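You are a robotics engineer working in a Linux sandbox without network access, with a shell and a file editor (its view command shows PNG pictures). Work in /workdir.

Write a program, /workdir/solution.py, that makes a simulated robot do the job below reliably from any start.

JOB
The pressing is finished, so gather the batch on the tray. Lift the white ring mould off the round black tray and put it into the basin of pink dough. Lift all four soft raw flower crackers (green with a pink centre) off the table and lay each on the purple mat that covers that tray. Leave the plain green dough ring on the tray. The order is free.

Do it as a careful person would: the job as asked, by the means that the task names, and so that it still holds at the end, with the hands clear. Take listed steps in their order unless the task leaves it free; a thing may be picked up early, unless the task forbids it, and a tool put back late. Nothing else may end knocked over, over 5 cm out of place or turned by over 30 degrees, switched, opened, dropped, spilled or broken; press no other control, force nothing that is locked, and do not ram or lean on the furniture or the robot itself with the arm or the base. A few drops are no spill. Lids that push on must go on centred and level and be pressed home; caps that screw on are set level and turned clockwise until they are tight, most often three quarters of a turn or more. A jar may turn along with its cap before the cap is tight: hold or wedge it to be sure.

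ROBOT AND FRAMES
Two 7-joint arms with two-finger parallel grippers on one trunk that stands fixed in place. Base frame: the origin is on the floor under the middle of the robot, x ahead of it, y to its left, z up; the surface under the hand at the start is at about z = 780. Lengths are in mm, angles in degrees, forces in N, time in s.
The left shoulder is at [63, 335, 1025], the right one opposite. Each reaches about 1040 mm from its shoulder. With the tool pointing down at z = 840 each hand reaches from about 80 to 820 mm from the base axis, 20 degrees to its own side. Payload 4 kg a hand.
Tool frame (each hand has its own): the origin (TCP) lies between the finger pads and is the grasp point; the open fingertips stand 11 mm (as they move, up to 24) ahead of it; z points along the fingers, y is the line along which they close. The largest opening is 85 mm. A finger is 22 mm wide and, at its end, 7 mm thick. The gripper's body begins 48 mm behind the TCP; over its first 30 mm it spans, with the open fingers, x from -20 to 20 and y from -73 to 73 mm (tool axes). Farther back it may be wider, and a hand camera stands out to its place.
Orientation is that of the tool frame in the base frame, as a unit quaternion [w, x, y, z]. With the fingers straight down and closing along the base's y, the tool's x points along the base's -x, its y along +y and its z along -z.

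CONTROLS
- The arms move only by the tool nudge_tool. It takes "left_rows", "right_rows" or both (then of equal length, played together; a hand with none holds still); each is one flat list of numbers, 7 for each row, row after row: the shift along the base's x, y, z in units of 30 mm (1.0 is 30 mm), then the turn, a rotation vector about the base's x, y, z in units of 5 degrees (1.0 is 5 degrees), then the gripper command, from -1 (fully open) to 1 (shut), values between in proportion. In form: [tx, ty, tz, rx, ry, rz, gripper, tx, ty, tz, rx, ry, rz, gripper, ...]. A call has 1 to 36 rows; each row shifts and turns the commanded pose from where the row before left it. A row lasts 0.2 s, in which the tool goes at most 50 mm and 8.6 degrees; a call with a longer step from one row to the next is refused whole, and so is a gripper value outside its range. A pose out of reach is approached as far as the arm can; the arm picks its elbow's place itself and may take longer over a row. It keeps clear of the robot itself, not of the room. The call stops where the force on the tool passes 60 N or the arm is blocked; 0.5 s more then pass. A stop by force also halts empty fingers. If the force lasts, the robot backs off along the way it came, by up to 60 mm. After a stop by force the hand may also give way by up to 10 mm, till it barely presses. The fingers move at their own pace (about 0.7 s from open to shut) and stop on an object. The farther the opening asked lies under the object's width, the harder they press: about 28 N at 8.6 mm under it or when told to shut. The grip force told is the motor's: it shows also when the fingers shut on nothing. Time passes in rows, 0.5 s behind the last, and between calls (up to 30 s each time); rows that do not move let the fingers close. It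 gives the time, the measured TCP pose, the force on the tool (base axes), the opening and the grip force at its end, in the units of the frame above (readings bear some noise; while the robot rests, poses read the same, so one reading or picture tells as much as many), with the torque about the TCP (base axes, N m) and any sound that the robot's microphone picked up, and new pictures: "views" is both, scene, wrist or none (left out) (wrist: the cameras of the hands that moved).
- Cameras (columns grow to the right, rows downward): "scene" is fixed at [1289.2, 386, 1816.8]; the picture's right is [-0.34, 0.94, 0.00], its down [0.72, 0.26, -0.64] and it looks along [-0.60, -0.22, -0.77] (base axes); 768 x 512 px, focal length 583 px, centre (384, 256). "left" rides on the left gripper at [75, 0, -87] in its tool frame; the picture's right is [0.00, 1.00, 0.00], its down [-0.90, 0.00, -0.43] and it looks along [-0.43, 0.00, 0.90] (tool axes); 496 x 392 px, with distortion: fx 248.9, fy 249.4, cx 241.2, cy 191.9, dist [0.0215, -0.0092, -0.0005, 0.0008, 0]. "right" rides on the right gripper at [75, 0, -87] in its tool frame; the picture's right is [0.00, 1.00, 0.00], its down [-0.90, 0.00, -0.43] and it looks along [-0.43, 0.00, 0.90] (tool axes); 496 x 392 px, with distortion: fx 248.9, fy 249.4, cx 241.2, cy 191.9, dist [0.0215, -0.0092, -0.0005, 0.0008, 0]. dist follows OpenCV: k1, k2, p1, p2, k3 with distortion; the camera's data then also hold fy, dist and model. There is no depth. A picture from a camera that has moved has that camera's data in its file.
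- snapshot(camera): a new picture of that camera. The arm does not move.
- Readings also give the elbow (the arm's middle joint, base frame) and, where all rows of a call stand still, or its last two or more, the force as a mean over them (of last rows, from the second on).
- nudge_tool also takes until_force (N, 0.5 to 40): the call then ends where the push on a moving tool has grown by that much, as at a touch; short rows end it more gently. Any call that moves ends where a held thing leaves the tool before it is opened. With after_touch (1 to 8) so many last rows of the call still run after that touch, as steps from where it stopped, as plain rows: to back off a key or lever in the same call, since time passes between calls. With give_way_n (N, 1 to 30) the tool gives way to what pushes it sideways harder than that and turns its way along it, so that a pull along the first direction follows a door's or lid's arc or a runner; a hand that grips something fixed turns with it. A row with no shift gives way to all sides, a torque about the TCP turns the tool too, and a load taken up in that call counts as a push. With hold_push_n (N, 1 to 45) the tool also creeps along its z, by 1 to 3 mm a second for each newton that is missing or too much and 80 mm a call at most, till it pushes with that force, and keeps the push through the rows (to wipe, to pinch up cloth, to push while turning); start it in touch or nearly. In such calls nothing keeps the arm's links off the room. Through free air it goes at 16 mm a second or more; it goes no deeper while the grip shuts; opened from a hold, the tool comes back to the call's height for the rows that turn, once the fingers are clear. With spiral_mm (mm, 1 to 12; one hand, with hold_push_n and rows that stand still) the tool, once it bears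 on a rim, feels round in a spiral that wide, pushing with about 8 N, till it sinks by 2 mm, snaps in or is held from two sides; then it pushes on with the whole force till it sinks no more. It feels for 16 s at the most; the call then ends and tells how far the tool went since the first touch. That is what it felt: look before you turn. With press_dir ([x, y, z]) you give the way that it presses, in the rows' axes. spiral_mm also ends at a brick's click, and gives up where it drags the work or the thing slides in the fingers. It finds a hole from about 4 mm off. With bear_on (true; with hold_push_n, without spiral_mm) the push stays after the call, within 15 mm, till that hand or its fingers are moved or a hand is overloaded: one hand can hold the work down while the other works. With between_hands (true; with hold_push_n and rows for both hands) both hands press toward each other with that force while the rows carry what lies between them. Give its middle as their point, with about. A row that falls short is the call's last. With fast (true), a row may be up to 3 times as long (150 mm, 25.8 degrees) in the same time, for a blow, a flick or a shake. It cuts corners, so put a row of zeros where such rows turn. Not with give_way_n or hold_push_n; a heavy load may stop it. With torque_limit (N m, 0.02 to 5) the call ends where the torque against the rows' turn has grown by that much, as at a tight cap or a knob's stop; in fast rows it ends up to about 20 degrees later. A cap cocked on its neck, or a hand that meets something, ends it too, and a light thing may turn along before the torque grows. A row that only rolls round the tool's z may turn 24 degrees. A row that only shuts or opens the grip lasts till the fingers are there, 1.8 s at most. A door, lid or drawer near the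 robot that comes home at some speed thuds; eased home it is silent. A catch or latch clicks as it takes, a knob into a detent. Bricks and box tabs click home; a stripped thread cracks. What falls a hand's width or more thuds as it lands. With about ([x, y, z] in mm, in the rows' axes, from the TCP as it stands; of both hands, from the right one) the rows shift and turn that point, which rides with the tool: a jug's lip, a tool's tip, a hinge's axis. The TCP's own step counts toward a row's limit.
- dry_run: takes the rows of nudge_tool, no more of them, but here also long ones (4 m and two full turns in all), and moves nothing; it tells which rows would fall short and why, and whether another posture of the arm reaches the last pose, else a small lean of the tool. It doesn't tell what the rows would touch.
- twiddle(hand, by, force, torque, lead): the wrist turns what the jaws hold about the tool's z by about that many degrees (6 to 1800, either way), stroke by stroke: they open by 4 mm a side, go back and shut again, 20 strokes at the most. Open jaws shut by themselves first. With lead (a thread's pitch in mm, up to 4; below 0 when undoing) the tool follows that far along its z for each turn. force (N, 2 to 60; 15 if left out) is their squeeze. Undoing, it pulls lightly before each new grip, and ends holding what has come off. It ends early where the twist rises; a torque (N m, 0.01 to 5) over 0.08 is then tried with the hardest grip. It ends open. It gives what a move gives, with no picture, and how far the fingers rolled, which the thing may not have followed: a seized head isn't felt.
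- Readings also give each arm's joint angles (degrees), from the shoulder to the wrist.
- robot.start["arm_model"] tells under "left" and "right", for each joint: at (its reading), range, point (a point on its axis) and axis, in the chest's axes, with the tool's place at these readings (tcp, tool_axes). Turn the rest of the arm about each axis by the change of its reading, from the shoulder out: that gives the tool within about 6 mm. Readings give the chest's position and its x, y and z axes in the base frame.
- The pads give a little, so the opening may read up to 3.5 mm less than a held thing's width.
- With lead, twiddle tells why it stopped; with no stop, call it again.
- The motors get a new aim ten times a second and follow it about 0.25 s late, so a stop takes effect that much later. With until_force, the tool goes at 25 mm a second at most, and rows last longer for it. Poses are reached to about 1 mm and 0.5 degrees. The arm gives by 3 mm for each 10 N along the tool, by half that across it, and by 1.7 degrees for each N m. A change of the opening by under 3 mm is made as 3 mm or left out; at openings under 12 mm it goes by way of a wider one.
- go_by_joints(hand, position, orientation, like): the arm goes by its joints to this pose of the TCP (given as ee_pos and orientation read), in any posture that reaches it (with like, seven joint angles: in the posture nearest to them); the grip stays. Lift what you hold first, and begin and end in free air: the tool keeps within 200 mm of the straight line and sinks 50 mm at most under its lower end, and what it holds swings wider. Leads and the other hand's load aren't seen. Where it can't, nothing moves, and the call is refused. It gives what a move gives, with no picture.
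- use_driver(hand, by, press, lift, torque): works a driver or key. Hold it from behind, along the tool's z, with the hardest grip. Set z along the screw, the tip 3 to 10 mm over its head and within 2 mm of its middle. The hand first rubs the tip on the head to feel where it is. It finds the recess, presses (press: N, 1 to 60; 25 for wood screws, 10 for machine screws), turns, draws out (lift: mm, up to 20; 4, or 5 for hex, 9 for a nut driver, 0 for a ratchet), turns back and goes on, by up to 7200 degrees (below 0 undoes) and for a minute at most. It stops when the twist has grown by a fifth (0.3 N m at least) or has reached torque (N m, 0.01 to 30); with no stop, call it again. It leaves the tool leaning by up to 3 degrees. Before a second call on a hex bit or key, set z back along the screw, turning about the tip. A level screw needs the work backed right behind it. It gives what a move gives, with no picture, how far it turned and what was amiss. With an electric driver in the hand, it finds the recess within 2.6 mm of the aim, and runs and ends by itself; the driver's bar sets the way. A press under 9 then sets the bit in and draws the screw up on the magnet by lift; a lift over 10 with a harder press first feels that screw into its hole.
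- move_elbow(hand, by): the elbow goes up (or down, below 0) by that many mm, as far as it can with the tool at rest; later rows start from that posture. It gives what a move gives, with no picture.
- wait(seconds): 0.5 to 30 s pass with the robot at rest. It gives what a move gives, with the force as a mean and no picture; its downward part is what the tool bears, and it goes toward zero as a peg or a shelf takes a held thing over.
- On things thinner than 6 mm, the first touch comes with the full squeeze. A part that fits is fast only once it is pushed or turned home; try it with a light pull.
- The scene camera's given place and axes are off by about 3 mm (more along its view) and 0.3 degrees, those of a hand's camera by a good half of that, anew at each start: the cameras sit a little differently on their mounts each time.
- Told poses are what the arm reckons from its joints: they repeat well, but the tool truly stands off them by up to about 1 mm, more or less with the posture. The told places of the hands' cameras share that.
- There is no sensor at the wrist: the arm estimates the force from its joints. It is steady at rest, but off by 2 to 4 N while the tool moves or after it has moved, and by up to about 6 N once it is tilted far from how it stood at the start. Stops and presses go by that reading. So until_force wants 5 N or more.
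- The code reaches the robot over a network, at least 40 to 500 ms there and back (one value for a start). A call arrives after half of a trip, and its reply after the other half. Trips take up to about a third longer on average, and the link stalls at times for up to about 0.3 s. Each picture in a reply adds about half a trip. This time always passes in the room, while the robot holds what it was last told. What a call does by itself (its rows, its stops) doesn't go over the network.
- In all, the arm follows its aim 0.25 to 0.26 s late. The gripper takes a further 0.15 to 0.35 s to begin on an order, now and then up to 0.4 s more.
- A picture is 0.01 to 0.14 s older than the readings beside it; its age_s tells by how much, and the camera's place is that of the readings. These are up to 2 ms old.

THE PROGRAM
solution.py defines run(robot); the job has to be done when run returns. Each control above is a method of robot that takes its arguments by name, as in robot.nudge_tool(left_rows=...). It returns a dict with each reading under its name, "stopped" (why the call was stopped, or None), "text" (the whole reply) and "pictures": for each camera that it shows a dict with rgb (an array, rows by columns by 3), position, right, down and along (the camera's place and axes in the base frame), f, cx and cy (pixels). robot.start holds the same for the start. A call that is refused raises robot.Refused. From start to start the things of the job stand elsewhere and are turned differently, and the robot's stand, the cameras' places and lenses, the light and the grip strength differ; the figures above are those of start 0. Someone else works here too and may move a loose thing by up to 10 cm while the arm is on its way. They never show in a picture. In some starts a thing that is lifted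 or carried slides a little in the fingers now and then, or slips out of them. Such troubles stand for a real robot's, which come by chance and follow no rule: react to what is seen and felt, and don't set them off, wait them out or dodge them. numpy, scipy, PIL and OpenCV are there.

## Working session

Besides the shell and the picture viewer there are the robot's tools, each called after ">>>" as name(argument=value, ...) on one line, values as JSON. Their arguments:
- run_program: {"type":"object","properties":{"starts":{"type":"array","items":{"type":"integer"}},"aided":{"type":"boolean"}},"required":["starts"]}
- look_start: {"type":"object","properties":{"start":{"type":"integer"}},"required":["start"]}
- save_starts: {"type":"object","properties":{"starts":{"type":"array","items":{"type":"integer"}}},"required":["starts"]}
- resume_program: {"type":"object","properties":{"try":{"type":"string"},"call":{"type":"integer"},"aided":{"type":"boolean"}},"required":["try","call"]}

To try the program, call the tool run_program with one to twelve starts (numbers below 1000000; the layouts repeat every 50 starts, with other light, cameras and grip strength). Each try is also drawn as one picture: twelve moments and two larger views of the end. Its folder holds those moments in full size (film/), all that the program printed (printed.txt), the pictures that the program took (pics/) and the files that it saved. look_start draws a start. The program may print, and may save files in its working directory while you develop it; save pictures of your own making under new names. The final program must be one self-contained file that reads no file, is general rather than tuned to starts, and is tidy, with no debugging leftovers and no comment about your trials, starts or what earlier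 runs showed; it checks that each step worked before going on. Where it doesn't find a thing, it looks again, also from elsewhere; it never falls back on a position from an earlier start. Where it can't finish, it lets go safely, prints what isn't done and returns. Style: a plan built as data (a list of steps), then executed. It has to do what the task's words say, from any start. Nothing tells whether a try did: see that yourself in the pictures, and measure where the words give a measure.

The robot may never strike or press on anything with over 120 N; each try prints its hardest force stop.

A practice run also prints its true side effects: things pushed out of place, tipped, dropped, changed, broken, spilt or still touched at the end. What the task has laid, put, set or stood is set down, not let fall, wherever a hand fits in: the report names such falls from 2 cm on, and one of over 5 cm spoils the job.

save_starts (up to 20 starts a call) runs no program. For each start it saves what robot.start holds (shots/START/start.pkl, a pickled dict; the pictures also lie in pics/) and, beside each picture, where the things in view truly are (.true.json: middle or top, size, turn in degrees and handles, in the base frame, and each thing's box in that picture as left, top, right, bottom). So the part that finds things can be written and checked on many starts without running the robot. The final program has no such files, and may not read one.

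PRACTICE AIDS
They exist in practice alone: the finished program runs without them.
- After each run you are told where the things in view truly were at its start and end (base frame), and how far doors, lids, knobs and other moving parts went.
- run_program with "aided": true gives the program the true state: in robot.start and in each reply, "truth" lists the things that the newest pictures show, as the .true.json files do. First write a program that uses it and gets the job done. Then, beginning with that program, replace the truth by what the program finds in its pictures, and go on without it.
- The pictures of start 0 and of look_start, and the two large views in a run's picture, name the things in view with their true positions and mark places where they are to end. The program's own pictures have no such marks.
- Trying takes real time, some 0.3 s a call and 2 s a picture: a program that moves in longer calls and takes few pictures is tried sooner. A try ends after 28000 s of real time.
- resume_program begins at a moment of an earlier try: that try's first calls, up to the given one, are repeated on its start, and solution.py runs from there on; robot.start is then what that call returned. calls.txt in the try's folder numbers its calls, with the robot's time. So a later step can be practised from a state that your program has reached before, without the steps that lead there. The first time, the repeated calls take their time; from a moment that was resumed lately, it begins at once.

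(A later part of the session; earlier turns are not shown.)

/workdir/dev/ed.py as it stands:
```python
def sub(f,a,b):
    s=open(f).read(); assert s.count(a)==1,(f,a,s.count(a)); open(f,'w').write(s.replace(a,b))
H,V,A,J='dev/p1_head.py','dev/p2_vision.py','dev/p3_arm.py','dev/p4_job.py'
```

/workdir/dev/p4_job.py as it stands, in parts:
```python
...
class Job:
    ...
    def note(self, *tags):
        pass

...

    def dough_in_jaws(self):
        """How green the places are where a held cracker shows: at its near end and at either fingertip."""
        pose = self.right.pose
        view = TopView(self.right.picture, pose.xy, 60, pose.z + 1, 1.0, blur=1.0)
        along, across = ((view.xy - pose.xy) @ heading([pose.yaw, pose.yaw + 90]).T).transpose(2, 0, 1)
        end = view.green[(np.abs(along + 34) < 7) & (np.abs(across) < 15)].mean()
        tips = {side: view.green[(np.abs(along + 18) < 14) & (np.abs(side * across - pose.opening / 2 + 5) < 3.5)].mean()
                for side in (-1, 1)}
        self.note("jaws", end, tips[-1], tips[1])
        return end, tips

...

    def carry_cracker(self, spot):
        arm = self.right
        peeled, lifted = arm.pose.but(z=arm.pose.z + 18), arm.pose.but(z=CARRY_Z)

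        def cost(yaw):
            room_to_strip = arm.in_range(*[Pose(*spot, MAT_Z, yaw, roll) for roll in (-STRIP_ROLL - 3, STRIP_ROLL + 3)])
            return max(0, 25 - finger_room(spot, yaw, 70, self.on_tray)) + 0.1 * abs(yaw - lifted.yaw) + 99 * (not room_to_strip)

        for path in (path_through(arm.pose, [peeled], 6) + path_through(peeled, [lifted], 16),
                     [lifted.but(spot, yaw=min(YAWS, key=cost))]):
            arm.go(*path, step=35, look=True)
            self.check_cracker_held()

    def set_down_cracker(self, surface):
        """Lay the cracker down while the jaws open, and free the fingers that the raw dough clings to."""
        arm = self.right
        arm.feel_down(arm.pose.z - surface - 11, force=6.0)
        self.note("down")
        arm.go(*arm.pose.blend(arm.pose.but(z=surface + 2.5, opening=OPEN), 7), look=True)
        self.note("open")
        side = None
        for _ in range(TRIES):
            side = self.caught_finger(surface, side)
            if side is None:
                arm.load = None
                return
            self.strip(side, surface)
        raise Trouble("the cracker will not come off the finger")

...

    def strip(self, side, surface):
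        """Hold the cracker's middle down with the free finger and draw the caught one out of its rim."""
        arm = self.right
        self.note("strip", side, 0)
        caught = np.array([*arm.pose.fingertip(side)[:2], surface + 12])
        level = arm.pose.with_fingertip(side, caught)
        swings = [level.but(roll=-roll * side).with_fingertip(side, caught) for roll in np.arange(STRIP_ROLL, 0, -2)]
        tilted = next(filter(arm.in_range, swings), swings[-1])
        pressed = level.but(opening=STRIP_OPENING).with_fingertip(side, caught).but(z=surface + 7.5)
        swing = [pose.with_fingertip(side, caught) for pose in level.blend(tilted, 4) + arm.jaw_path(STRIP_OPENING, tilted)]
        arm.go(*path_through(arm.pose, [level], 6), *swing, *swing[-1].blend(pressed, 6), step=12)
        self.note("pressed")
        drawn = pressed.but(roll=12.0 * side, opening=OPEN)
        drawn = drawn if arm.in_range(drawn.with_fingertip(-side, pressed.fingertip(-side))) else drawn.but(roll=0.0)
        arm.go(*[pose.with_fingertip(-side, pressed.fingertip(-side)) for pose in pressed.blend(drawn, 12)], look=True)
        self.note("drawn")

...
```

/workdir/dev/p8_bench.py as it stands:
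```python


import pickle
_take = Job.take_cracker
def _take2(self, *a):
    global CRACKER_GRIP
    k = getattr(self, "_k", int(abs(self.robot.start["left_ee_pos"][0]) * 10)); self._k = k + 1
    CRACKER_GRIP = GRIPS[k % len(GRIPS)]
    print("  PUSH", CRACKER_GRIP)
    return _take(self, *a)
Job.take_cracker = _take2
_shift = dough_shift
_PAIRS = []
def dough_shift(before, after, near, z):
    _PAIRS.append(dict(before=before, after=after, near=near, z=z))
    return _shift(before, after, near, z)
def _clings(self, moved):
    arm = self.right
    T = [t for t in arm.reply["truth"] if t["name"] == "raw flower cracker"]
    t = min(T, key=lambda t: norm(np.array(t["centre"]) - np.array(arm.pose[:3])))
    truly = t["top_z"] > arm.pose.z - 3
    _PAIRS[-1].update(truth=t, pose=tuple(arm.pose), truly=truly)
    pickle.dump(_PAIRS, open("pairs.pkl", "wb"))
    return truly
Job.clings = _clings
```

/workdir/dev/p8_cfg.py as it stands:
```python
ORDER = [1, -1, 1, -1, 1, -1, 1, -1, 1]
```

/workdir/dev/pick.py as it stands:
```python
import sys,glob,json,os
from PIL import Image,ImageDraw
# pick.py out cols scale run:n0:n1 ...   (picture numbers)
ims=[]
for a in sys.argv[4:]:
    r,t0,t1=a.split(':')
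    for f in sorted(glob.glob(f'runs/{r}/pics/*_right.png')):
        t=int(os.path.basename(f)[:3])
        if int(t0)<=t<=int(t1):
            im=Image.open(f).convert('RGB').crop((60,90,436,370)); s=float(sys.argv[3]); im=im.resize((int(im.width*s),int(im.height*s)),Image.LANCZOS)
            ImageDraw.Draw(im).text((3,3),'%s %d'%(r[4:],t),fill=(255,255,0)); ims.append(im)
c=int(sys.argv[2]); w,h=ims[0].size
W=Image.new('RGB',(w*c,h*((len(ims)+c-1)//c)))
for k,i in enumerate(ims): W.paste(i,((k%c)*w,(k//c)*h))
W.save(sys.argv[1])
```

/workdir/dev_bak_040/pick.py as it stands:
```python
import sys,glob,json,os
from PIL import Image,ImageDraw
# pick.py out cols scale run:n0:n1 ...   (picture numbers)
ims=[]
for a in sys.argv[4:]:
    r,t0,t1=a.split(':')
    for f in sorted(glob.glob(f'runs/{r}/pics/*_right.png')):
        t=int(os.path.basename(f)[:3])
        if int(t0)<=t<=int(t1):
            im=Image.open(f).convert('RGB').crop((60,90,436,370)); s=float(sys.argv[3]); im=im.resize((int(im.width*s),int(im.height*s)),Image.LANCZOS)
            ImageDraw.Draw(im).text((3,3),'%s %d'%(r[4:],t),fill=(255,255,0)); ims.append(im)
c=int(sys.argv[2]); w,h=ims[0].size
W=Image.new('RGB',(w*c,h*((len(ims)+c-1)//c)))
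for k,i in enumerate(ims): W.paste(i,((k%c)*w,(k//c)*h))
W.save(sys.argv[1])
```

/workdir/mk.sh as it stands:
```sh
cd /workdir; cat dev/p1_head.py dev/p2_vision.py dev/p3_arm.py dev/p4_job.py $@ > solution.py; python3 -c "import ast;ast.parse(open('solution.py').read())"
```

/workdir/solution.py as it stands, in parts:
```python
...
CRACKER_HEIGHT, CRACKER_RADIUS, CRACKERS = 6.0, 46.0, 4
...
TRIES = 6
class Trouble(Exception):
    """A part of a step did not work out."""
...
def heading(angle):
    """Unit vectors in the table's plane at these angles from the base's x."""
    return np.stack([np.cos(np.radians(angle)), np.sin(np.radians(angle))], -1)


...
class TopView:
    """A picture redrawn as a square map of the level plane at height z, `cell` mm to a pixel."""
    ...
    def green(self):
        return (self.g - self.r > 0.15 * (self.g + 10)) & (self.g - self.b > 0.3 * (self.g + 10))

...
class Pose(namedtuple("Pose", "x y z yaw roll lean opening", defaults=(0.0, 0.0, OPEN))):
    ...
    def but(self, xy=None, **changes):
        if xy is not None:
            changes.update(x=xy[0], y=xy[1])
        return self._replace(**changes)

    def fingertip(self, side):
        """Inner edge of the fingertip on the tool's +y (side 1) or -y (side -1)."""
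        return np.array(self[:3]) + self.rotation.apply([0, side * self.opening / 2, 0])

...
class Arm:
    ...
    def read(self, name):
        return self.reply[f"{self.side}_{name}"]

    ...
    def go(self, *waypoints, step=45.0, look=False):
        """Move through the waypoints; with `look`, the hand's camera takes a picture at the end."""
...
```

>>> resume_program(try="047_start209", call=64, aided=true)

```text
start 209: the program ran to its end; ended at 188 s after 18 calls; force stops 0; side effects: none; picture: runs/054_start209/film.png
truly, at the start (base frame, mm): ring mould middle [399.0, -71.0, 842.0], turned 134.0 degrees; pink dough basin middle [783.0, 450.0, 863.0], turned -90.0 degrees; raw flower cracker middle [352.0, -335.0, 784.0]; round tray top top [449.0, 8.0, 832.0], turned -90.0 degrees; raw flower cracker middle [361.0, -449.0, 784.0]; raw flower cracker middle [485.0, -306.0, 785.0]; raw flower cracker middle [500.0, -449.0, 784.0]; green dough ring middle [436.0, 142.0, 839.0]; net mat middle [441.0, 3.0, 835.0], its own corners [[300.0, 143.0, 835.0], [304.0, -135.0, 835.0], [563.0, -150.0, 835.0], [579.0, 142.0, 835.0]], 100% lying open; net mat middle [448.0, 8.0, 834.0], its own corners [[318.0, 157.0, 834.0], [297.0, -124.0, 834.0], [578.0, -142.0, 834.0], [583.0, 154.0, 834.0]], 100% lying open; net mat middle [453.0, 12.0, 833.0], its own corners [[311.0, 158.0, 833.0], [320.0, -143.0, 833.0], [595.0, -134.0, 833.0], [585.0, 166.0, 833.0]], 100% lying open; round footed tray middle [449.0, 8.0, 806.0], turned -90.0 degrees; pink dough plunger middle [392.0, 409.0, 815.0], turned 16.0 degrees
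truly, at the end (base frame, mm): ring mould middle [847.0, 493.0, 793.0], turned 134.0 degrees; pink dough basin middle [783.0, 450.0, 863.0], turned -90.0 degrees; raw flower cracker middle [526.0, 41.0, 841.0]; round tray top top [449.0, 8.0, 832.0], turned -90.0 degrees; raw flower cracker middle [361.0, -449.0, 784.0]; raw flower cracker middle [360.0, 53.0, 841.0]; raw flower cracker middle [500.0, -449.0, 784.0]; net mat middle [448.0, 10.0, 833.0], its own corners [[304.0, 156.0, 833.0], [316.0, -146.0, 833.0], [591.0, -135.0, 833.0], [579.0, 165.0, 833.0]], 100% lying open; round footed tray middle [449.0, 8.0, 806.0], turned -90.0 degrees; net mat middle [443.0, 6.0, 834.0], its own corners [[312.0, 154.0, 834.0], [292.0, -127.0, 834.0], [575.0, -143.0, 834.0], [577.0, 153.0, 834.0]], 100% lying open; net mat middle [435.0, 0.0, 835.0], its own corners [[294.0, 138.0, 835.0], [298.0, -139.0, 835.0], [559.0, -153.0, 835.0], [573.0, 140.0, 835.0]], 100% lying open; green dough ring middle [430.0, 139.0, 839.0]; green dough paddle middle [366.0, 626.0, 932.0], turned 121.0 degrees; packing strap offcut middle [562.0, 336.0, 780.0], its own corners [[465.0, 319.0, 780.0], [459.0, 302.0, 780.0], [664.0, 355.0, 780.0], [660.0, 369.0, 780.0]], 100% lying open; net mat middle [869.0, 57.0, 781.0], its own corners [[730.0, 207.0, 781.0], [706.0, -68.0, 781.0], [1033.0, -65.0, 781.0], [1017.0, 194.0, 781.0]], 100% lying open; pink dough plunger middle [392.0, 409.0, 815.0], turned 16.0 degrees
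```

>>> resume_program(try="036_start209", call=64, aided=true)

```text
start 209: the program ran to its end; ended at 191 s after 18 calls; force stops 0; side effects: none; picture: runs/055_start209/film.png
truly, at the start (base frame, mm): ring mould middle [399.0, -71.0, 842.0], turned 134.0 degrees; pink dough basin middle [783.0, 450.0, 863.0], turned -90.0 degrees; raw flower cracker middle [352.0, -335.0, 784.0]; round tray top top [449.0, 8.0, 832.0], turned -90.0 degrees; raw flower cracker middle [361.0, -449.0, 784.0]; raw flower cracker middle [485.0, -306.0, 785.0]; raw flower cracker middle [500.0, -449.0, 784.0]; green dough ring middle [436.0, 142.0, 839.0]; net mat middle [441.0, 3.0, 835.0], its own corners [[300.0, 143.0, 835.0], [304.0, -135.0, 835.0], [563.0, -150.0, 835.0], [579.0, 142.0, 835.0]], 100% lying open; net mat middle [448.0, 8.0, 834.0], its own corners [[318.0, 157.0, 834.0], [297.0, -124.0, 834.0], [578.0, -142.0, 834.0], [583.0, 154.0, 834.0]], 100% lying open; net mat middle [453.0, 12.0, 833.0], its own corners [[311.0, 158.0, 833.0], [320.0, -143.0, 833.0], [595.0, -134.0, 833.0], [585.0, 166.0, 833.0]], 100% lying open; round footed tray middle [449.0, 8.0, 806.0], turned -90.0 degrees; pink dough plunger middle [392.0, 409.0, 815.0], turned 16.0 degrees
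truly, at the end (base frame, mm): ring mould middle [848.0, 493.0, 793.0], turned 133.0 degrees; pink dough basin middle [783.0, 450.0, 863.0], turned -90.0 degrees; raw flower cracker middle [516.0, 67.0, 842.0]; round tray top top [449.0, 8.0, 832.0], turned -90.0 degrees; raw flower cracker middle [361.0, -449.0, 784.0]; raw flower cracker middle [362.0, 47.0, 841.0]; raw flower cracker middle [500.0, -449.0, 784.0]; net mat middle [453.0, 11.0, 833.0], its own corners [[310.0, 156.0, 833.0], [321.0, -146.0, 833.0], [596.0, -135.0, 833.0], [584.0, 166.0, 833.0]], 100% lying open; net mat middle [448.0, 7.0, 834.0], its own corners [[318.0, 155.0, 834.0], [297.0, -126.0, 834.0], [579.0, -143.0, 834.0], [582.0, 154.0, 834.0]], 100% lying open; net mat middle [441.0, 1.0, 835.0], its own corners [[300.0, 140.0, 835.0], [305.0, -138.0, 835.0], [565.0, -151.0, 835.0], [579.0, 142.0, 835.0]], 100% lying open; round footed tray middle [449.0, 8.0, 806.0], turned -90.0 degrees; green dough ring middle [436.0, 140.0, 839.0]; green dough paddle middle [366.0, 626.0, 932.0], turned 121.0 degrees; pink dough plunger middle [392.0, 409.0, 815.0], turned 16.0 degrees; pink dough press middle [388.0, 423.0, 813.0], turned 16.0 degrees; packing strap offcut middle [562.0, 336.0, 780.0], its own corners [[465.0, 319.0, 780.0], [459.0, 302.0, 780.0], [664.0, 355.0, 780.0], [660.0, 369.0, 780.0]], 100% lying open
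```

```bash
cd /workdir; for d in runs/05[45]_*; do echo $d; grep "raised\|strip" $d/log.txt| sed 's/; w.*tipz//; /strip/s/|.*//'; tail -3 $d/printed.txt; done; python3 dev/pick.py v/w1.png 8 0.52 054_start209:0:999 055_start209:0:999
```

```text
runs/054_start209
  raised   t 149 24 1459.00 0.00 1.00  859.9 | z 848 top 862 rel -11.9 d 7 9 r 12
  strip    t 149 1 0  859.9 
  raised   t 162 24 847.00 0.11 0.30  859.4 | z 844 top 861 rel -15.4 d 7 -22 r 29
  strip    t 162 -1 0  859.4 
  raised   t 174 24 523.00 0.24 0.56  860.0 | z 846 top 861 rel -14.0 d 7 3 r 8
  strip    t 174 1 0  860.0 
  raised   t 186 24 0.00 0.01 0.00  860.0 | z 841 top 847 rel -19.0 d 8 -49 r 7
  raised   t 188 48 0.00 0.32 0.00  883.7 | z 841 top 847 rel -42.7 d 7 -49 r 7
runs/055_start209
  raised   t 152 24 2479.00 0.00 1.00  860.2 | z 850 top 864 rel -10.2 d -1 3 r 3
  strip    t 152 1 0  860.2 
  raised   t 164 24 2443.00 0.10 0.42  859.5 | z 843 top 862 rel -16.5 d 4 -30 r 21
  strip    t 164 -1 0  859.5 
  raised   t 176 24 1849.00 0.00 0.66  859.2 | z 845 top 861 rel -14.2 d 17 7 r 18
  strip    t 176 1 0  859.2 
  raised   t 189 24 0.00 0.04 0.00  860.5 | z 842 top 853 rel -18.5 d 18 -45 r 19
  raised   t 191 48 0.00 0.22 0.00  883.2 | z 842 top 853 rel -41.2 d 19 -46 r 19
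```

View /workdir/v/w1.png

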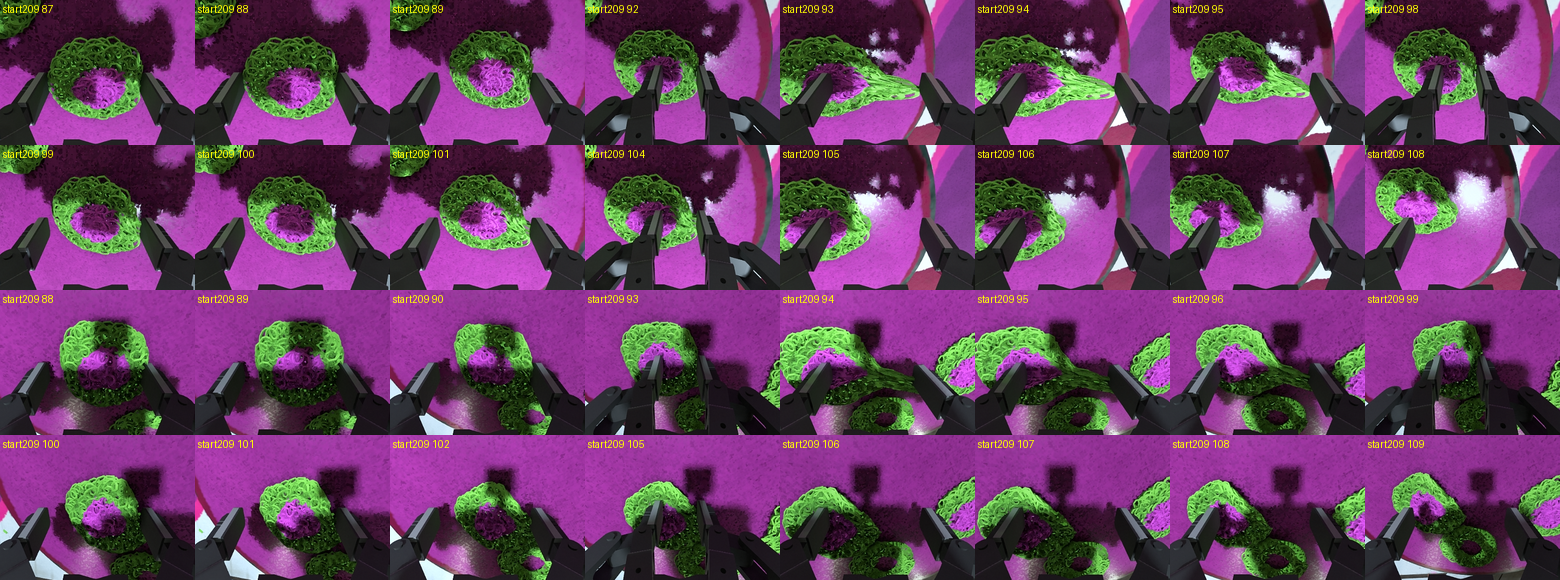

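```bash
cd /workdir; cat > /tmp/e3.py <<'E'
exec(open('dev/ed.py').read())
s=open('dev/p4_job.py').read()
a=s.index('        side = None\n        for _ in range(TRIES):'); b=s.index('    def strip(self, side, surface):')
s=s[:a]+'''        strips = []
        while self.dough_clings(surface):
            if len(strips) > TRIES:
                raise Trouble("the cracker will not come off the finger")
            # Changing fingers also presses a rim that was drawn out back into shape.
            strips.append(-strips[-1] if strips else max((-1, 1), key=lambda side: self.dough_at_finger(side, 0)))
            self.strip(strips[-1], surface)
        arm.load = None

    def dough_clings(self, surface):
        """Raise the hand by stages; tells whether the cracker comes along."""
        arm = self.right
        for height, least in ((24, 400), (48, 150)):
            before = arm.picture
            arm.go(arm.pose.but(z=arm.pose.z + 6), arm.pose.but(z=surface + height, roll=0.0), step=6, look=True)
            self.note("raised", height, dough_shift(before, arm.picture, arm.pose.xy, surface + CRACKER_HEIGHT), self.dough_at_finger(-1, 0), self.dough_at_finger(1, 0))
            if dough_shift(before, arm.picture, arm.pose.xy, surface + CRACKER_HEIGHT) > least:
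                return True
        return False

'''+s[b:]
a=s.index('    def dough_in_jaws(self):'); b=s.index('    def carry_cracker(self, spot):')
s=s[:a]+'''    def green_share(self, middle, half):
        """How green a patch level with the fingertips is; both pairs count along the camera's way and across it."""
        pose = self.right.pose
        view = TopView(self.right.picture, pose.xy, 60, pose.z + 1, 1.0, blur=1.0)
        places = (view.xy - pose.xy) @ heading([pose.yaw, pose.yaw + 90]).T
        return float(view.green[np.all(np.abs(places - middle) < half, axis=-1)].mean())

    def dough_at_finger(self, side, along=-18):
        return self.green_share((along, side * (self.right.pose.opening / 2 - 5)), (14, 3.5))

    def check_cracker_held(self):
        """A cracker that is held flat shows at its near end and at either fingertip."""
        self.note("jaws", self.green_share((-34, 0), (7, 15)), self.dough_at_finger(-1), self.dough_at_finger(1))
        if self.green_share((-34, 0), (7, 15)) < 0.5 or min(map(self.dough_at_finger, (-1, 1))) < 0.25:
            raise Trouble("the cracker does not lie flat between the fingers")

    def fingers_on_dough(self):
        return [side for side in (-1, 1) if max(self.dough_at_finger(side), self.dough_at_finger(side, 0)) > 0.5]

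'''+s[b:]
open('dev/p4_job.py','w').write(s)
s=open('dev/p8_bench.py').read()
s=s[:s.index('def _clings')].replace('''    return _shift(before''','''    pickle.dump(_PAIRS[::2], open("pairs.pkl", "wb"))
    return _shift(before''')
open('dev/p8_bench.py','w').write(s)
E
python3 /tmp/e3.py; echo 'GRIPS = [51.0, 54.5, 57.5]' > dev/p8_cfg.py; sh mk.sh dev/p9_dev.py dev/p8_cfg.py dev/p8_bench.py; grep -n "dough_in_jaws\|dough_at_tips\|caught_finger" solution.py; python3 -m pyflakes solution.py 2>&1 | head; cp -r dev dev_bak_056
```

```text
python3.13: No module named pyflakes
```

>>> run_program(starts=[103,209,214,102,158,168,211,267,55], aided=true)

```text
start 103: the program ran to its end; ended at 226 s after 122 calls; force stops 0; side effects: none; picture: runs/056_start103/film.png
truly, at the start (base frame, mm): ring mould middle [394.0, -36.0, 842.0], turned -111.0 degrees; pink dough basin middle [783.0, 500.0, 863.0], turned -90.0 degrees; raw flower cracker middle [352.0, -285.0, 784.0]; round tray top top [449.0, 58.0, 832.0], turned -90.0 degrees; raw flower cracker middle [361.0, -399.0, 784.0]; raw flower cracker middle [485.0, -256.0, 785.0]; raw flower cracker middle [500.0, -399.0, 784.0]; net mat middle [439.0, 53.0, 835.0], its own corners [[300.0, 193.0, 835.0], [302.0, -85.0, 835.0], [560.0, -101.0, 835.0], [579.0, 191.0, 835.0]], 100% lying open; net mat middle [448.0, 58.0, 834.0], its own corners [[318.0, 207.0, 834.0], [296.0, -74.0, 834.0], [578.0, -92.0, 834.0], [583.0, 204.0, 834.0]], 100% lying open; net mat middle [453.0, 62.0, 833.0], its own corners [[311.0, 208.0, 833.0], [320.0, -94.0, 833.0], [595.0, -84.0, 833.0], [585.0, 216.0, 833.0]], 100% lying open; round footed tray middle [449.0, 58.0, 806.0], turned -90.0 degrees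; green dough ring middle [436.0, 192.0, 839.0]
truly, at the end (base frame, mm): ring mould middle [848.0, 543.0, 793.0], turned -108.0 degrees; pink dough basin middle [783.0, 500.0, 863.0], turned -90.0 degrees; raw flower cracker middle [537.0, 95.0, 840.0]; round tray top top [449.0, 58.0, 832.0], turned -90.0 degrees; raw flower cracker middle [507.0, -24.0, 841.0]; raw flower cracker middle [365.0, 99.0, 841.0]; raw flower cracker middle [399.0, -13.0, 841.0]; pink dough plunger middle [392.0, 459.0, 815.0], turned 16.0 degrees; pink dough press middle [388.0, 473.0, 813.0], turned 16.0 degrees; green dough paddle middle [366.0, 676.0, 932.0], turned 121.0 degrees; pink dough paddle middle [653.0, 487.0, 893.0], turned 30.0 degrees; packing strap offcut middle [562.0, 386.0, 780.0], its own corners [[465.0, 369.0, 780.0], [459.0, 352.0, 780.0], [664.0, 405.0, 780.0], [660.0, 419.0, 780.0]], 100% lying open; green dough ring middle [435.0, 189.0, 839.0]; green dough middle [486.0, 761.0, 844.0]

start 209: the program ran to its end; ended at 357 s after 158 calls; force stops 0; side effects: none; picture: runs/056_start209/film.png
truly, at the start (base frame, mm): ring mould middle [399.0, -71.0, 842.0], turned 134.0 degrees; pink dough basin middle [783.0, 450.0, 863.0], turned -90.0 degrees; raw flower cracker middle [352.0, -335.0, 784.0]; round tray top top [449.0, 8.0, 832.0], turned -90.0 degrees; raw flower cracker middle [361.0, -449.0, 784.0]; raw flower cracker middle [485.0, -306.0, 785.0]; raw flower cracker middle [500.0, -449.0, 784.0]; green dough ring middle [436.0, 142.0, 839.0]; net mat middle [441.0, 3.0, 835.0], its own corners [[300.0, 143.0, 835.0], [304.0, -135.0, 835.0], [563.0, -150.0, 835.0], [579.0, 142.0, 835.0]], 100% lying open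; net mat middle [448.0, 8.0, 834.0], its own corners [[318.0, 157.0, 834.0], [297.0, -124.0, 834.0], [578.0, -142.0, 834.0], [583.0, 154.0, 834.0]], 100% lying open; net mat middle [453.0, 12.0, 833.0], its own corners [[311.0, 158.0, 833.0], [320.0, -143.0, 833.0], [595.0, -134.0, 833.0], [585.0, 166.0, 833.0]], 100% lying open; round footed tray middle [449.0, 8.0, 806.0], turned -90.0 degrees; pink dough plunger middle [392.0, 409.0, 815.0], turned 16.0 degrees
truly, at the end (base frame, mm): ring mould middle [848.0, 493.0, 793.0], turned 134.0 degrees; pink dough basin middle [783.0, 450.0, 863.0], turned -90.0 degrees; raw flower cracker middle [528.0, 38.0, 840.0]; round tray top top [449.0, 8.0, 832.0], turned -90.0 degrees; raw flower cracker middle [485.0, -62.0, 841.0]; raw flower cracker middle [365.0, 49.0, 841.0]; raw flower cracker middle [404.0, -65.0, 840.0]; green dough paddle middle [366.0, 626.0, 932.0], turned 121.0 degrees; pink dough plunger middle [392.0, 409.0, 815.0], turned 16.0 degrees; pink dough press middle [388.0, 423.0, 813.0], turned 16.0 degrees; pink dough paddle middle [653.0, 437.0, 893.0], turned 30.0 degrees; green dough middle [486.0, 711.0, 844.0]; packing strap offcut middle [562.0, 336.0, 780.0], its own corners [[465.0, 319.0, 780.0], [459.0, 302.0, 780.0], [664.0, 355.0, 780.0], [660.0, 369.0, 780.0]], 100% lying open; green dough basin middle [476.0, 757.0, 863.0], turned -90.0 degrees; green dough plunger middle [547.0, 779.0, 935.0], turned 103.0 degrees; green dough ring middle [437.0, 137.0, 839.0]

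start 214: the program ran to its end; ended at 268 s after 117 calls; force stops 0; side effects: none; picture: runs/056_start214/film.png
truly, at the start (base frame, mm): ring mould middle [447.0, -8.0, 842.0], turned -64.0 degrees; pink dough basin middle [734.0, 450.0, 863.0], turned -90.0 degrees; raw flower cracker middle [302.0, -335.0, 784.0]; round tray top top [399.0, 8.0, 832.0], turned -90.0 degrees; raw flower cracker middle [311.0, -449.0, 784.0]; raw flower cracker middle [435.0, -306.0, 785.0]; raw flower cracker middle [450.0, -449.0, 784.0]; net mat middle [390.0, 3.0, 835.0], its own corners [[250.0, 143.0, 835.0], [252.0, -135.0, 835.0], [512.0, -151.0, 835.0], [529.0, 142.0, 835.0]], 100% lying open; net mat middle [398.0, 8.0, 834.0], its own corners [[268.0, 157.0, 834.0], [246.0, -124.0, 834.0], [528.0, -142.0, 834.0], [533.0, 154.0, 834.0]], 100% lying open; green dough ring middle [386.0, 142.0, 839.0]; net mat middle [403.0, 12.0, 833.0], its own corners [[261.0, 158.0, 833.0], [270.0, -144.0, 833.0], [545.0, -134.0, 833.0], [535.0, 166.0, 833.0]], 100% lying open; round footed tray middle [399.0, 8.0, 806.0], turned -90.0 degrees; pink dough plunger middle [342.0, 409.0, 815.0], turned 16.0 degrees
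truly, at the end (base frame, mm): ring mould middle [793.0, 494.0, 793.0], turned -65.0 degrees; pink dough basin middle [734.0, 450.0, 863.0], turned -90.0 degrees; raw flower cracker middle [352.0, -71.0, 841.0]; round tray top top [399.0, 8.0, 832.0], turned -90.0 degrees; raw flower cracker middle [457.0, -59.0, 840.0]; raw flower cracker middle [334.0, 47.0, 841.0]; raw flower cracker middle [492.0, 42.0, 840.0]; green dough paddle middle [316.0, 626.0, 932.0], turned 121.0 degrees; pink dough plunger middle [342.0, 409.0, 815.0], turned 16.0 degrees; pink dough press middle [338.0, 422.0, 813.0], turned 16.0 degrees; pink dough paddle middle [603.0, 437.0, 893.0], turned 30.0 degrees; packing strap offcut middle [512.0, 336.0, 780.0], its own corners [[415.0, 319.0, 780.0], [409.0, 302.0, 780.0], [614.0, 355.0, 780.0], [610.0, 369.0, 780.0]], 100% lying open; green dough middle [436.0, 711.0, 844.0]; green dough plunger middle [498.0, 779.0, 935.0], turned 103.0 degrees; green dough basin middle [426.0, 757.0, 863.0], turned -90.0 degrees; pink dough middle [674.0, 434.0, 806.0]

start 102: the program ran to its end; ended at 242 s after 123 calls; force stops 0; side effects: none; picture: runs/056_start102/film.png
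truly, at the start (base frame, mm): ring mould middle [581.0, 23.0, 842.0], turned 110.0 degrees; pink dough basin middle [784.0, 500.0, 863.0], turned -90.0 degrees; raw flower cracker middle [352.0, -285.0, 784.0]; round tray top top [449.0, 58.0, 832.0], turned -90.0 degrees; raw flower cracker middle [361.0, -399.0, 784.0]; raw flower cracker middle [485.0, -256.0, 785.0]; raw flower cracker middle [500.0, -399.0, 784.0]; net mat middle [440.0, 53.0, 835.0], its own corners [[300.0, 193.0, 835.0], [302.0, -85.0, 835.0], [562.0, -101.0, 835.0], [579.0, 191.0, 835.0]], 100% lying open; net mat middle [448.0, 58.0, 834.0], its own corners [[318.0, 207.0, 834.0], [296.0, -74.0, 834.0], [578.0, -92.0, 834.0], [583.0, 204.0, 834.0]], 100% lying open; net mat middle [453.0, 62.0, 833.0], its own corners [[311.0, 208.0, 833.0], [320.0, -94.0, 833.0], [595.0, -84.0, 833.0], [585.0, 216.0, 833.0]], 100% lying open; round footed tray middle [449.0, 58.0, 806.0], turned -90.0 degrees; green dough ring middle [436.0, 192.0, 839.0]
truly, at the end (base frame, mm): ring mould middle [843.0, 548.0, 793.0], turned 113.0 degrees; pink dough basin middle [784.0, 500.0, 863.0], turned -90.0 degrees; raw flower cracker middle [530.0, 85.0, 840.0]; round tray top top [449.0, 58.0, 832.0], turned -90.0 degrees; raw flower cracker middle [499.0, -7.0, 840.0]; raw flower cracker middle [358.0, 96.0, 841.0]; raw flower cracker middle [399.0, -19.0, 841.0]; pink dough plunger middle [392.0, 459.0, 815.0], turned 16.0 degrees; pink dough press middle [388.0, 472.0, 813.0], turned 16.0 degrees; green dough paddle middle [366.0, 676.0, 932.0], turned 121.0 degrees; pink dough paddle middle [653.0, 487.0, 893.0], turned 30.0 degrees; packing strap offcut middle [562.0, 386.0, 780.0], its own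 corners [[465.0, 369.0, 780.0], [459.0, 352.0, 780.0], [664.0, 405.0, 780.0], [660.0, 419.0, 780.0]], 100% lying open; green dough ring middle [439.0, 189.0, 839.0]; green dough middle [486.0, 761.0, 844.0]

start 158: the program ran to its end; ended at 213 s after 112 calls; force stops 0; side effects: none; picture: runs/056_start158/film.png
truly, at the start (base frame, mm): ring mould middle [378.0, -79.0, 842.0], turned 174.0 degrees; pink dough basin middle [734.0, 450.0, 863.0], turned -90.0 degrees; raw flower cracker middle [302.0, -335.0, 784.0]; round tray top top [399.0, 8.0, 832.0], turned -90.0 degrees; raw flower cracker middle [311.0, -449.0, 784.0]; raw flower cracker middle [435.0, -306.0, 785.0]; raw flower cracker middle [450.0, -449.0, 784.0]; net mat middle [390.0, 3.0, 835.0], its own corners [[250.0, 143.0, 835.0], [252.0, -135.0, 835.0], [512.0, -151.0, 835.0], [529.0, 142.0, 835.0]], 100% lying open; net mat middle [398.0, 8.0, 834.0], its own corners [[268.0, 157.0, 834.0], [246.0, -124.0, 834.0], [528.0, -142.0, 834.0], [533.0, 154.0, 834.0]], 100% lying open; net mat middle [403.0, 12.0, 833.0], its own corners [[261.0, 158.0, 833.0], [270.0, -144.0, 833.0], [545.0, -134.0, 833.0], [535.0, 166.0, 833.0]], 100% lying open; green dough ring middle [386.0, 142.0, 839.0]; round footed tray middle [399.0, 8.0, 806.0], turned -90.0 degrees
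truly, at the end (base frame, mm): ring mould middle [796.0, 498.0, 793.0], turned 171.0 degrees; pink dough basin middle [734.0, 450.0, 863.0], turned -90.0 degrees; raw flower cracker middle [346.0, -74.0, 840.0]; round tray top top [399.0, 8.0, 832.0], turned -90.0 degrees; raw flower cracker middle [446.0, -58.0, 841.0]; raw flower cracker middle [312.0, 48.0, 841.0]; raw flower cracker middle [476.0, 43.0, 842.0]; green dough paddle middle [316.0, 626.0, 932.0], turned 121.0 degrees; pink dough plunger middle [342.0, 409.0, 815.0], turned 16.0 degrees; pink dough press middle [338.0, 422.0, 813.0], turned 16.0 degrees; pink dough paddle middle [603.0, 437.0, 893.0], turned 30.0 degrees; packing strap offcut middle [512.0, 336.0, 780.0], its own corners [[415.0, 319.0, 780.0], [409.0, 302.0, 780.0], [614.0, 355.0, 780.0], [610.0, 369.0, 780.0]], 100% lying open; green dough middle [436.0, 711.0, 844.0]; green dough plunger middle [498.0, 779.0, 935.0], turned 103.0 degrees; green dough basin middle [426.0, 757.0, 863.0], turned -90.0 degrees; pink dough middle [674.0, 434.0, 806.0]

start 168: the program ran to its end; ended at 230 s after 112 calls; force stops 0; side effects: none; picture: runs/056_start168/film.png
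truly, at the start (base frame, mm): ring mould middle [299.0, -42.0, 844.0], turned 28.0 degrees; pink dough basin middle [734.0, 450.0, 863.0], turned -90.0 degrees; raw flower cracker middle [302.0, -335.0, 784.0]; round tray top top [399.0, 8.0, 832.0], turned -90.0 degrees; raw flower cracker middle [311.0, -449.0, 784.0]; raw flower cracker middle [435.0, -306.0, 785.0]; raw flower cracker middle [450.0, -449.0, 784.0]; net mat middle [390.0, 3.0, 836.0], its own corners [[250.0, 142.0, 835.0], [252.0, -134.0, 835.0], [512.0, -151.0, 835.0], [529.0, 142.0, 835.0]], 100% lying open; net mat middle [398.0, 8.0, 834.0], its own corners [[268.0, 157.0, 834.0], [246.0, -123.0, 834.0], [528.0, -142.0, 834.0], [533.0, 154.0, 834.0]], 100% lying open; net mat middle [403.0, 12.0, 833.0], its own corners [[261.0, 158.0, 833.0], [270.0, -144.0, 833.0], [545.0, -134.0, 833.0], [535.0, 166.0, 833.0]], 100% lying open; round footed tray middle [399.0, 8.0, 806.0], turned -90.0 degrees; green dough ring middle [386.0, 142.0, 839.0]
truly, at the end (base frame, mm): ring mould middle [790.0, 493.0, 793.0], turned 30.0 degrees; pink dough basin middle [734.0, 450.0, 863.0], turned -90.0 degrees; raw flower cracker middle [345.0, -64.0, 841.0]; round tray top top [399.0, 8.0, 832.0], turned -90.0 degrees; raw flower cracker middle [437.0, -59.0, 841.0]; raw flower cracker middle [330.0, 46.0, 841.0]; raw flower cracker middle [470.0, 42.0, 841.0]; green dough paddle middle [316.0, 626.0, 932.0], turned 121.0 degrees; pink dough plunger middle [342.0, 409.0, 815.0], turned 16.0 degrees; pink dough press middle [338.0, 422.0, 813.0], turned 16.0 degrees; pink dough paddle middle [603.0, 437.0, 893.0], turned 30.0 degrees; bamboo stick middle [449.0, 401.0, 782.0], turned -86.0 degrees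; packing strap offcut middle [512.0, 336.0, 780.0], its own corners [[415.0, 319.0, 780.0], [409.0, 302.0, 780.0], [614.0, 355.0, 780.0], [610.0, 369.0, 780.0]], 100% lying open; green dough middle [436.0, 711.0, 844.0]; green dough plunger middle [498.0, 779.0, 935.0], turned 103.0 degrees; green dough basin middle [426.0, 757.0, 863.0], turned -90.0 degrees

start 211: the program ran to its end; ended at 220 s after 122 calls; force stops 0; side effects: none; picture: runs/056_start211/film.png
truly, at the start (base frame, mm): ring mould middle [448.0, 57.0, 842.0], turned -66.0 degrees; pink dough basin middle [734.0, 500.0, 863.0], turned -90.0 degrees; raw flower cracker middle [302.0, -285.0, 784.0]; round tray top top [399.0, 58.0, 832.0], turned -90.0 degrees; raw flower cracker middle [311.0, -399.0, 784.0]; raw flower cracker middle [435.0, -256.0, 785.0]; raw flower cracker middle [450.0, -399.0, 784.0]; net mat middle [390.0, 53.0, 835.0], its own corners [[250.0, 193.0, 835.0], [252.0, -85.0, 835.0], [512.0, -101.0, 835.0], [529.0, 192.0, 835.0]], 100% lying open; net mat middle [398.0, 58.0, 834.0], its own corners [[268.0, 207.0, 834.0], [246.0, -74.0, 834.0], [528.0, -92.0, 834.0], [532.0, 204.0, 834.0]], 100% lying open; net mat middle [403.0, 62.0, 833.0], its own corners [[261.0, 208.0, 833.0], [270.0, -94.0, 833.0], [545.0, -84.0, 833.0], [535.0, 216.0, 833.0]], 100% lying open; green dough ring middle [386.0, 192.0, 839.0]; round footed tray middle [399.0, 58.0, 806.0], turned -90.0 degrees
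truly, at the end (base frame, mm): ring mould middle [793.0, 544.0, 793.0], turned -61.0 degrees; pink dough basin middle [734.0, 500.0, 863.0], turned -90.0 degrees; raw flower cracker middle [346.0, -25.0, 840.0]; round tray top top [399.0, 58.0, 832.0], turned -90.0 degrees; raw flower cracker middle [453.0, -8.0, 840.0]; raw flower cracker middle [311.0, 96.0, 841.0]; raw flower cracker middle [487.0, 93.0, 840.0]; pink dough plunger middle [342.0, 459.0, 815.0], turned 16.0 degrees; pink dough press middle [338.0, 472.0, 813.0], turned 16.0 degrees; green dough paddle middle [316.0, 676.0, 932.0], turned 121.0 degrees; pink dough paddle middle [603.0, 487.0, 893.0], turned 30.0 degrees; packing strap offcut middle [512.0, 386.0, 780.0], its own corners [[415.0, 369.0, 780.0], [409.0, 352.0, 780.0], [614.0, 405.0, 780.0], [610.0, 419.0, 780.0]], 100% lying open; green dough ring middle [386.0, 192.0, 839.0]; pink dough middle [674.0, 484.0, 806.0]; green dough middle [436.0, 761.0, 844.0]; green dough plunger middle [498.0, 829.0, 935.0], turned 103.0 degrees

start 267: the program ran to its end; ended at 209 s after 113 calls; force stops 0; side effects: none; picture: runs/056_start267/film.png
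truly, at the start (base frame, mm): ring mould middle [510.0, 9.0, 842.0], turned 75.0 degrees; pink dough basin middle [733.0, 500.0, 863.0], turned -90.0 degrees; raw flower cracker middle [302.0, -285.0, 784.0]; round tray top top [399.0, 58.0, 832.0], turned -90.0 degrees; raw flower cracker middle [311.0, -399.0, 784.0]; raw flower cracker middle [435.0, -256.0, 785.0]; raw flower cracker middle [450.0, -399.0, 784.0]; net mat middle [390.0, 53.0, 835.0], its own corners [[250.0, 193.0, 835.0], [252.0, -85.0, 835.0], [513.0, -101.0, 835.0], [529.0, 192.0, 835.0]], 100% lying open; net mat middle [398.0, 58.0, 834.0], its own corners [[268.0, 207.0, 834.0], [246.0, -74.0, 834.0], [528.0, -92.0, 834.0], [533.0, 204.0, 834.0]], 100% lying open; net mat middle [403.0, 62.0, 833.0], its own corners [[261.0, 208.0, 833.0], [270.0, -94.0, 833.0], [545.0, -84.0, 833.0], [535.0, 216.0, 833.0]], 100% lying open; round footed tray middle [399.0, 58.0, 806.0], turned -90.0 degrees; green dough ring middle [386.0, 192.0, 839.0]
truly, at the end (base frame, mm): ring mould middle [794.0, 547.0, 793.0], turned 78.0 degrees; pink dough basin middle [733.0, 500.0, 863.0], turned -90.0 degrees; raw flower cracker middle [453.0, -21.0, 841.0]; round tray top top [399.0, 58.0, 832.0], turned -90.0 degrees; raw flower cracker middle [332.0, -7.0, 842.0]; raw flower cracker middle [313.0, 98.0, 841.0]; raw flower cracker middle [476.0, 96.0, 841.0]; pink dough plunger middle [342.0, 459.0, 815.0], turned 16.0 degrees; pink dough press middle [338.0, 473.0, 813.0], turned 16.0 degrees; green dough paddle middle [316.0, 676.0, 932.0], turned 121.0 degrees; pink dough paddle middle [603.0, 487.0, 893.0], turned 30.0 degrees; bamboo stick middle [449.0, 451.0, 782.0], turned -86.0 degrees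; packing strap offcut middle [512.0, 386.0, 780.0], its own corners [[415.0, 369.0, 780.0], [409.0, 352.0, 780.0], [614.0, 405.0, 780.0], [610.0, 419.0, 780.0]], 100% lying open; green dough ring middle [390.0, 189.0, 839.0]; pink dough middle [674.0, 484.0, 806.0]; green dough middle [436.0, 761.0, 844.0]

start 55: the program ran to its end; ended at 323 s after 144 calls; force stops 0; side effects: none; picture: runs/056_start55/film.png
truly, at the start (base frame, mm): ring mould middle [579.0, 37.0, 844.0], turned -111.0 degrees; pink dough basin middle [784.0, 500.0, 863.0], turned -90.0 degrees; raw flower cracker middle [352.0, -285.0, 784.0]; round tray top top [449.0, 58.0, 832.0], turned -90.0 degrees; raw flower cracker middle [361.0, -399.0, 784.0]; raw flower cracker middle [485.0, -256.0, 785.0]; raw flower cracker middle [500.0, -399.0, 784.0]; net mat middle [440.0, 53.0, 836.0], its own corners [[301.0, 193.0, 835.0], [302.0, -85.0, 835.0], [562.0, -100.0, 835.0], [579.0, 191.0, 835.0]], 100% lying open; net mat middle [448.0, 58.0, 834.0], its own corners [[318.0, 207.0, 834.0], [296.0, -74.0, 834.0], [578.0, -92.0, 834.0], [583.0, 204.0, 834.0]], 100% lying open; net mat middle [453.0, 62.0, 833.0], its own corners [[311.0, 208.0, 833.0], [320.0, -94.0, 833.0], [595.0, -84.0, 833.0], [585.0, 216.0, 833.0]], 100% lying open; round footed tray middle [449.0, 58.0, 806.0], turned -90.0 degrees; green dough ring middle [437.0, 192.0, 839.0]
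truly, at the end (base frame, mm): ring mould middle [850.0, 543.0, 793.0], turned -112.0 degrees; pink dough basin middle [784.0, 500.0, 863.0], turned -90.0 degrees; raw flower cracker middle [526.0, 98.0, 840.0]; round tray top top [449.0, 58.0, 832.0], turned -90.0 degrees; raw flower cracker middle [486.0, -17.0, 841.0]; raw flower cracker middle [359.0, 93.0, 841.0]; raw flower cracker middle [381.0, -16.0, 841.0]; pink dough plunger middle [392.0, 459.0, 815.0], turned 16.0 degrees; pink dough press middle [388.0, 472.0, 813.0], turned 16.0 degrees; green dough paddle middle [366.0, 676.0, 932.0], turned 121.0 degrees; pink dough paddle middle [653.0, 487.0, 893.0], turned 30.0 degrees; bamboo stick middle [499.0, 451.0, 782.0], turned -86.0 degrees; packing strap offcut middle [562.0, 386.0, 780.0], its own corners [[465.0, 369.0, 780.0], [459.0, 352.0, 780.0], [664.0, 405.0, 780.0], [660.0, 419.0, 780.0]], 100% lying open; green dough ring middle [441.0, 190.0, 839.0]; green dough middle [486.0, 761.0, 844.0]
```

```bash
cd /workdir; python3 dev/t_sag.py 056; grep -h "Setback\|Not done" runs/056_*/log.txt | cut -c1-150| sort | uniq -c
```

```text
056/102  51 y260 [9,10,9] o14 - t12 | 54.5 y260 [8,6,6] o14 + t12 | 57.5 y260 [8,7,7] o14  t14 | 51 y130 [9,8,8] o17 - t13
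056/103  57.5 y130 [6,4,-2] o12 + t11 | 51 y110 [13,13,13] o20 + t12 | 54.5 y260 [10,8,8] o18 + t12 | 57.5 y130 [6,4,4] o13 + t12
056/158  57.5 y260 [6,4,0] o12 - t11 | 51 y260 [8,8,8] o17  t17 | 54.5 y130 [7,7,7] o16  t15 | 57.5 y260 [7,6,5] o13 + t11
056/168  57.5 y260 [6,4,1] o12  t12 | 51 y260 [9,9,8] o20 - t13 | 54.5 y130 [7,6,7] o16 + t12 | 57.5 y110 [10,10,10] o16  t15
056/209  51 y260 [11,11,11] o15 - t12 | 54.5 y170 [11,12,12] o16 + t12 | 57.5 y260 [8,7,7] o14 + t12 | 51 y130 [10,12,12] o29 + t18 | 54.5 y110 [14,13,13] o20 -+ t14
056/211  51 y260 [9,9,9] o14 - t12 | 54.5 y260 [8,7,7] o15 + t13 | 57.5 y130 [6,5,6] o14 - t12 | 51 y260 [10,9,9] o15 + t12
056/214  54.5 y130 [8,9,10] o15 - t12 | 57.5 y260 [9,8,8] o15 + t13 | 51 y120 [11,11,11] o18 - t13 | 54.5 y110 [12,12,12] o17  t15
056/267  51 y260 [11,11,11] o16 - t12 | 54.5 y260 [7,7,7] o16  t15 | 57.5 y110 [9,9,10] o16  t14 | 51 y130 [8,8,8] o19  t17
056/55   54.5 y130 [7,7,7] o13 + t12 | 57.5 y110 [9,9,9] o15  t14 | 51 y260 [9,8,9] o19 - t13 | 54.5 y130 [6,5,4] o14 + t13
      1 Setback before the mould lies in the basin: stopped in row 5 (left hand): the held thing left the tool; the commanded pose is now the measured one
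```

```bash
cd /workdir; ls; ls dev; cat final.sh mk.sh; wc -l dev/p1_head.py dev/p2_vision.py dev/p3_arm.py dev/p4_job.py
```

```text
dev
dev_bak_023
dev_bak_029
dev_bak_040
dev_bak_056
final.sh
mk.sh
pics
runs
shots
solution.py
start0
v
at.py
core.py
e1.py
e2.py
e3.py
e4.py
e5.py
e6.py
ed.py
geo.py
last.sh
lib0.py
mont.py
p1_head.py
p2_vision.py
p3_arm.py
p4_job.py
p8_bench.py
p8_cfg.py
p8_drop.py
p8_exp.py
p9_dev.py
pick.py
rep.sh
rep2.sh
sweep.py
t_bas.py
t_bas2.py
t_cling.py
t_col.py
t_diff.py
t_held.py
t_hook.py
t_m2.py
t_out.py
t_pairs.py
t_pale.py
t_pale2.py
t_pale3.py
t_picks.py
t_r2.py
t_rad.py
t_rounds.py
t_sag.py
t_shift.py
t_vis.py
cd /workdir; sh mk.sh; python3 - <<'P'
import re
s=open('solution.py').read()
s=s.replace('''    def note(self, *tags):
        pass

''','')
s=re.sub(r'(?m)^ *self\.note\(.*\n','',s)
assert 'note' not in s
open('solution.py','w').write(s); compile(s,'s','exec')
P
cd /workdir; cat dev/p1_head.py dev/p2_vision.py dev/p3_arm.py dev/p4_job.py $@ > solution.py; python3 -c "import ast;ast.parse(open('solution.py').read())"
   41 dev/p1_head.py
  224 dev/p2_vision.py
  150 dev/p3_arm.py
  547 dev/p4_job.py
  962 total
```

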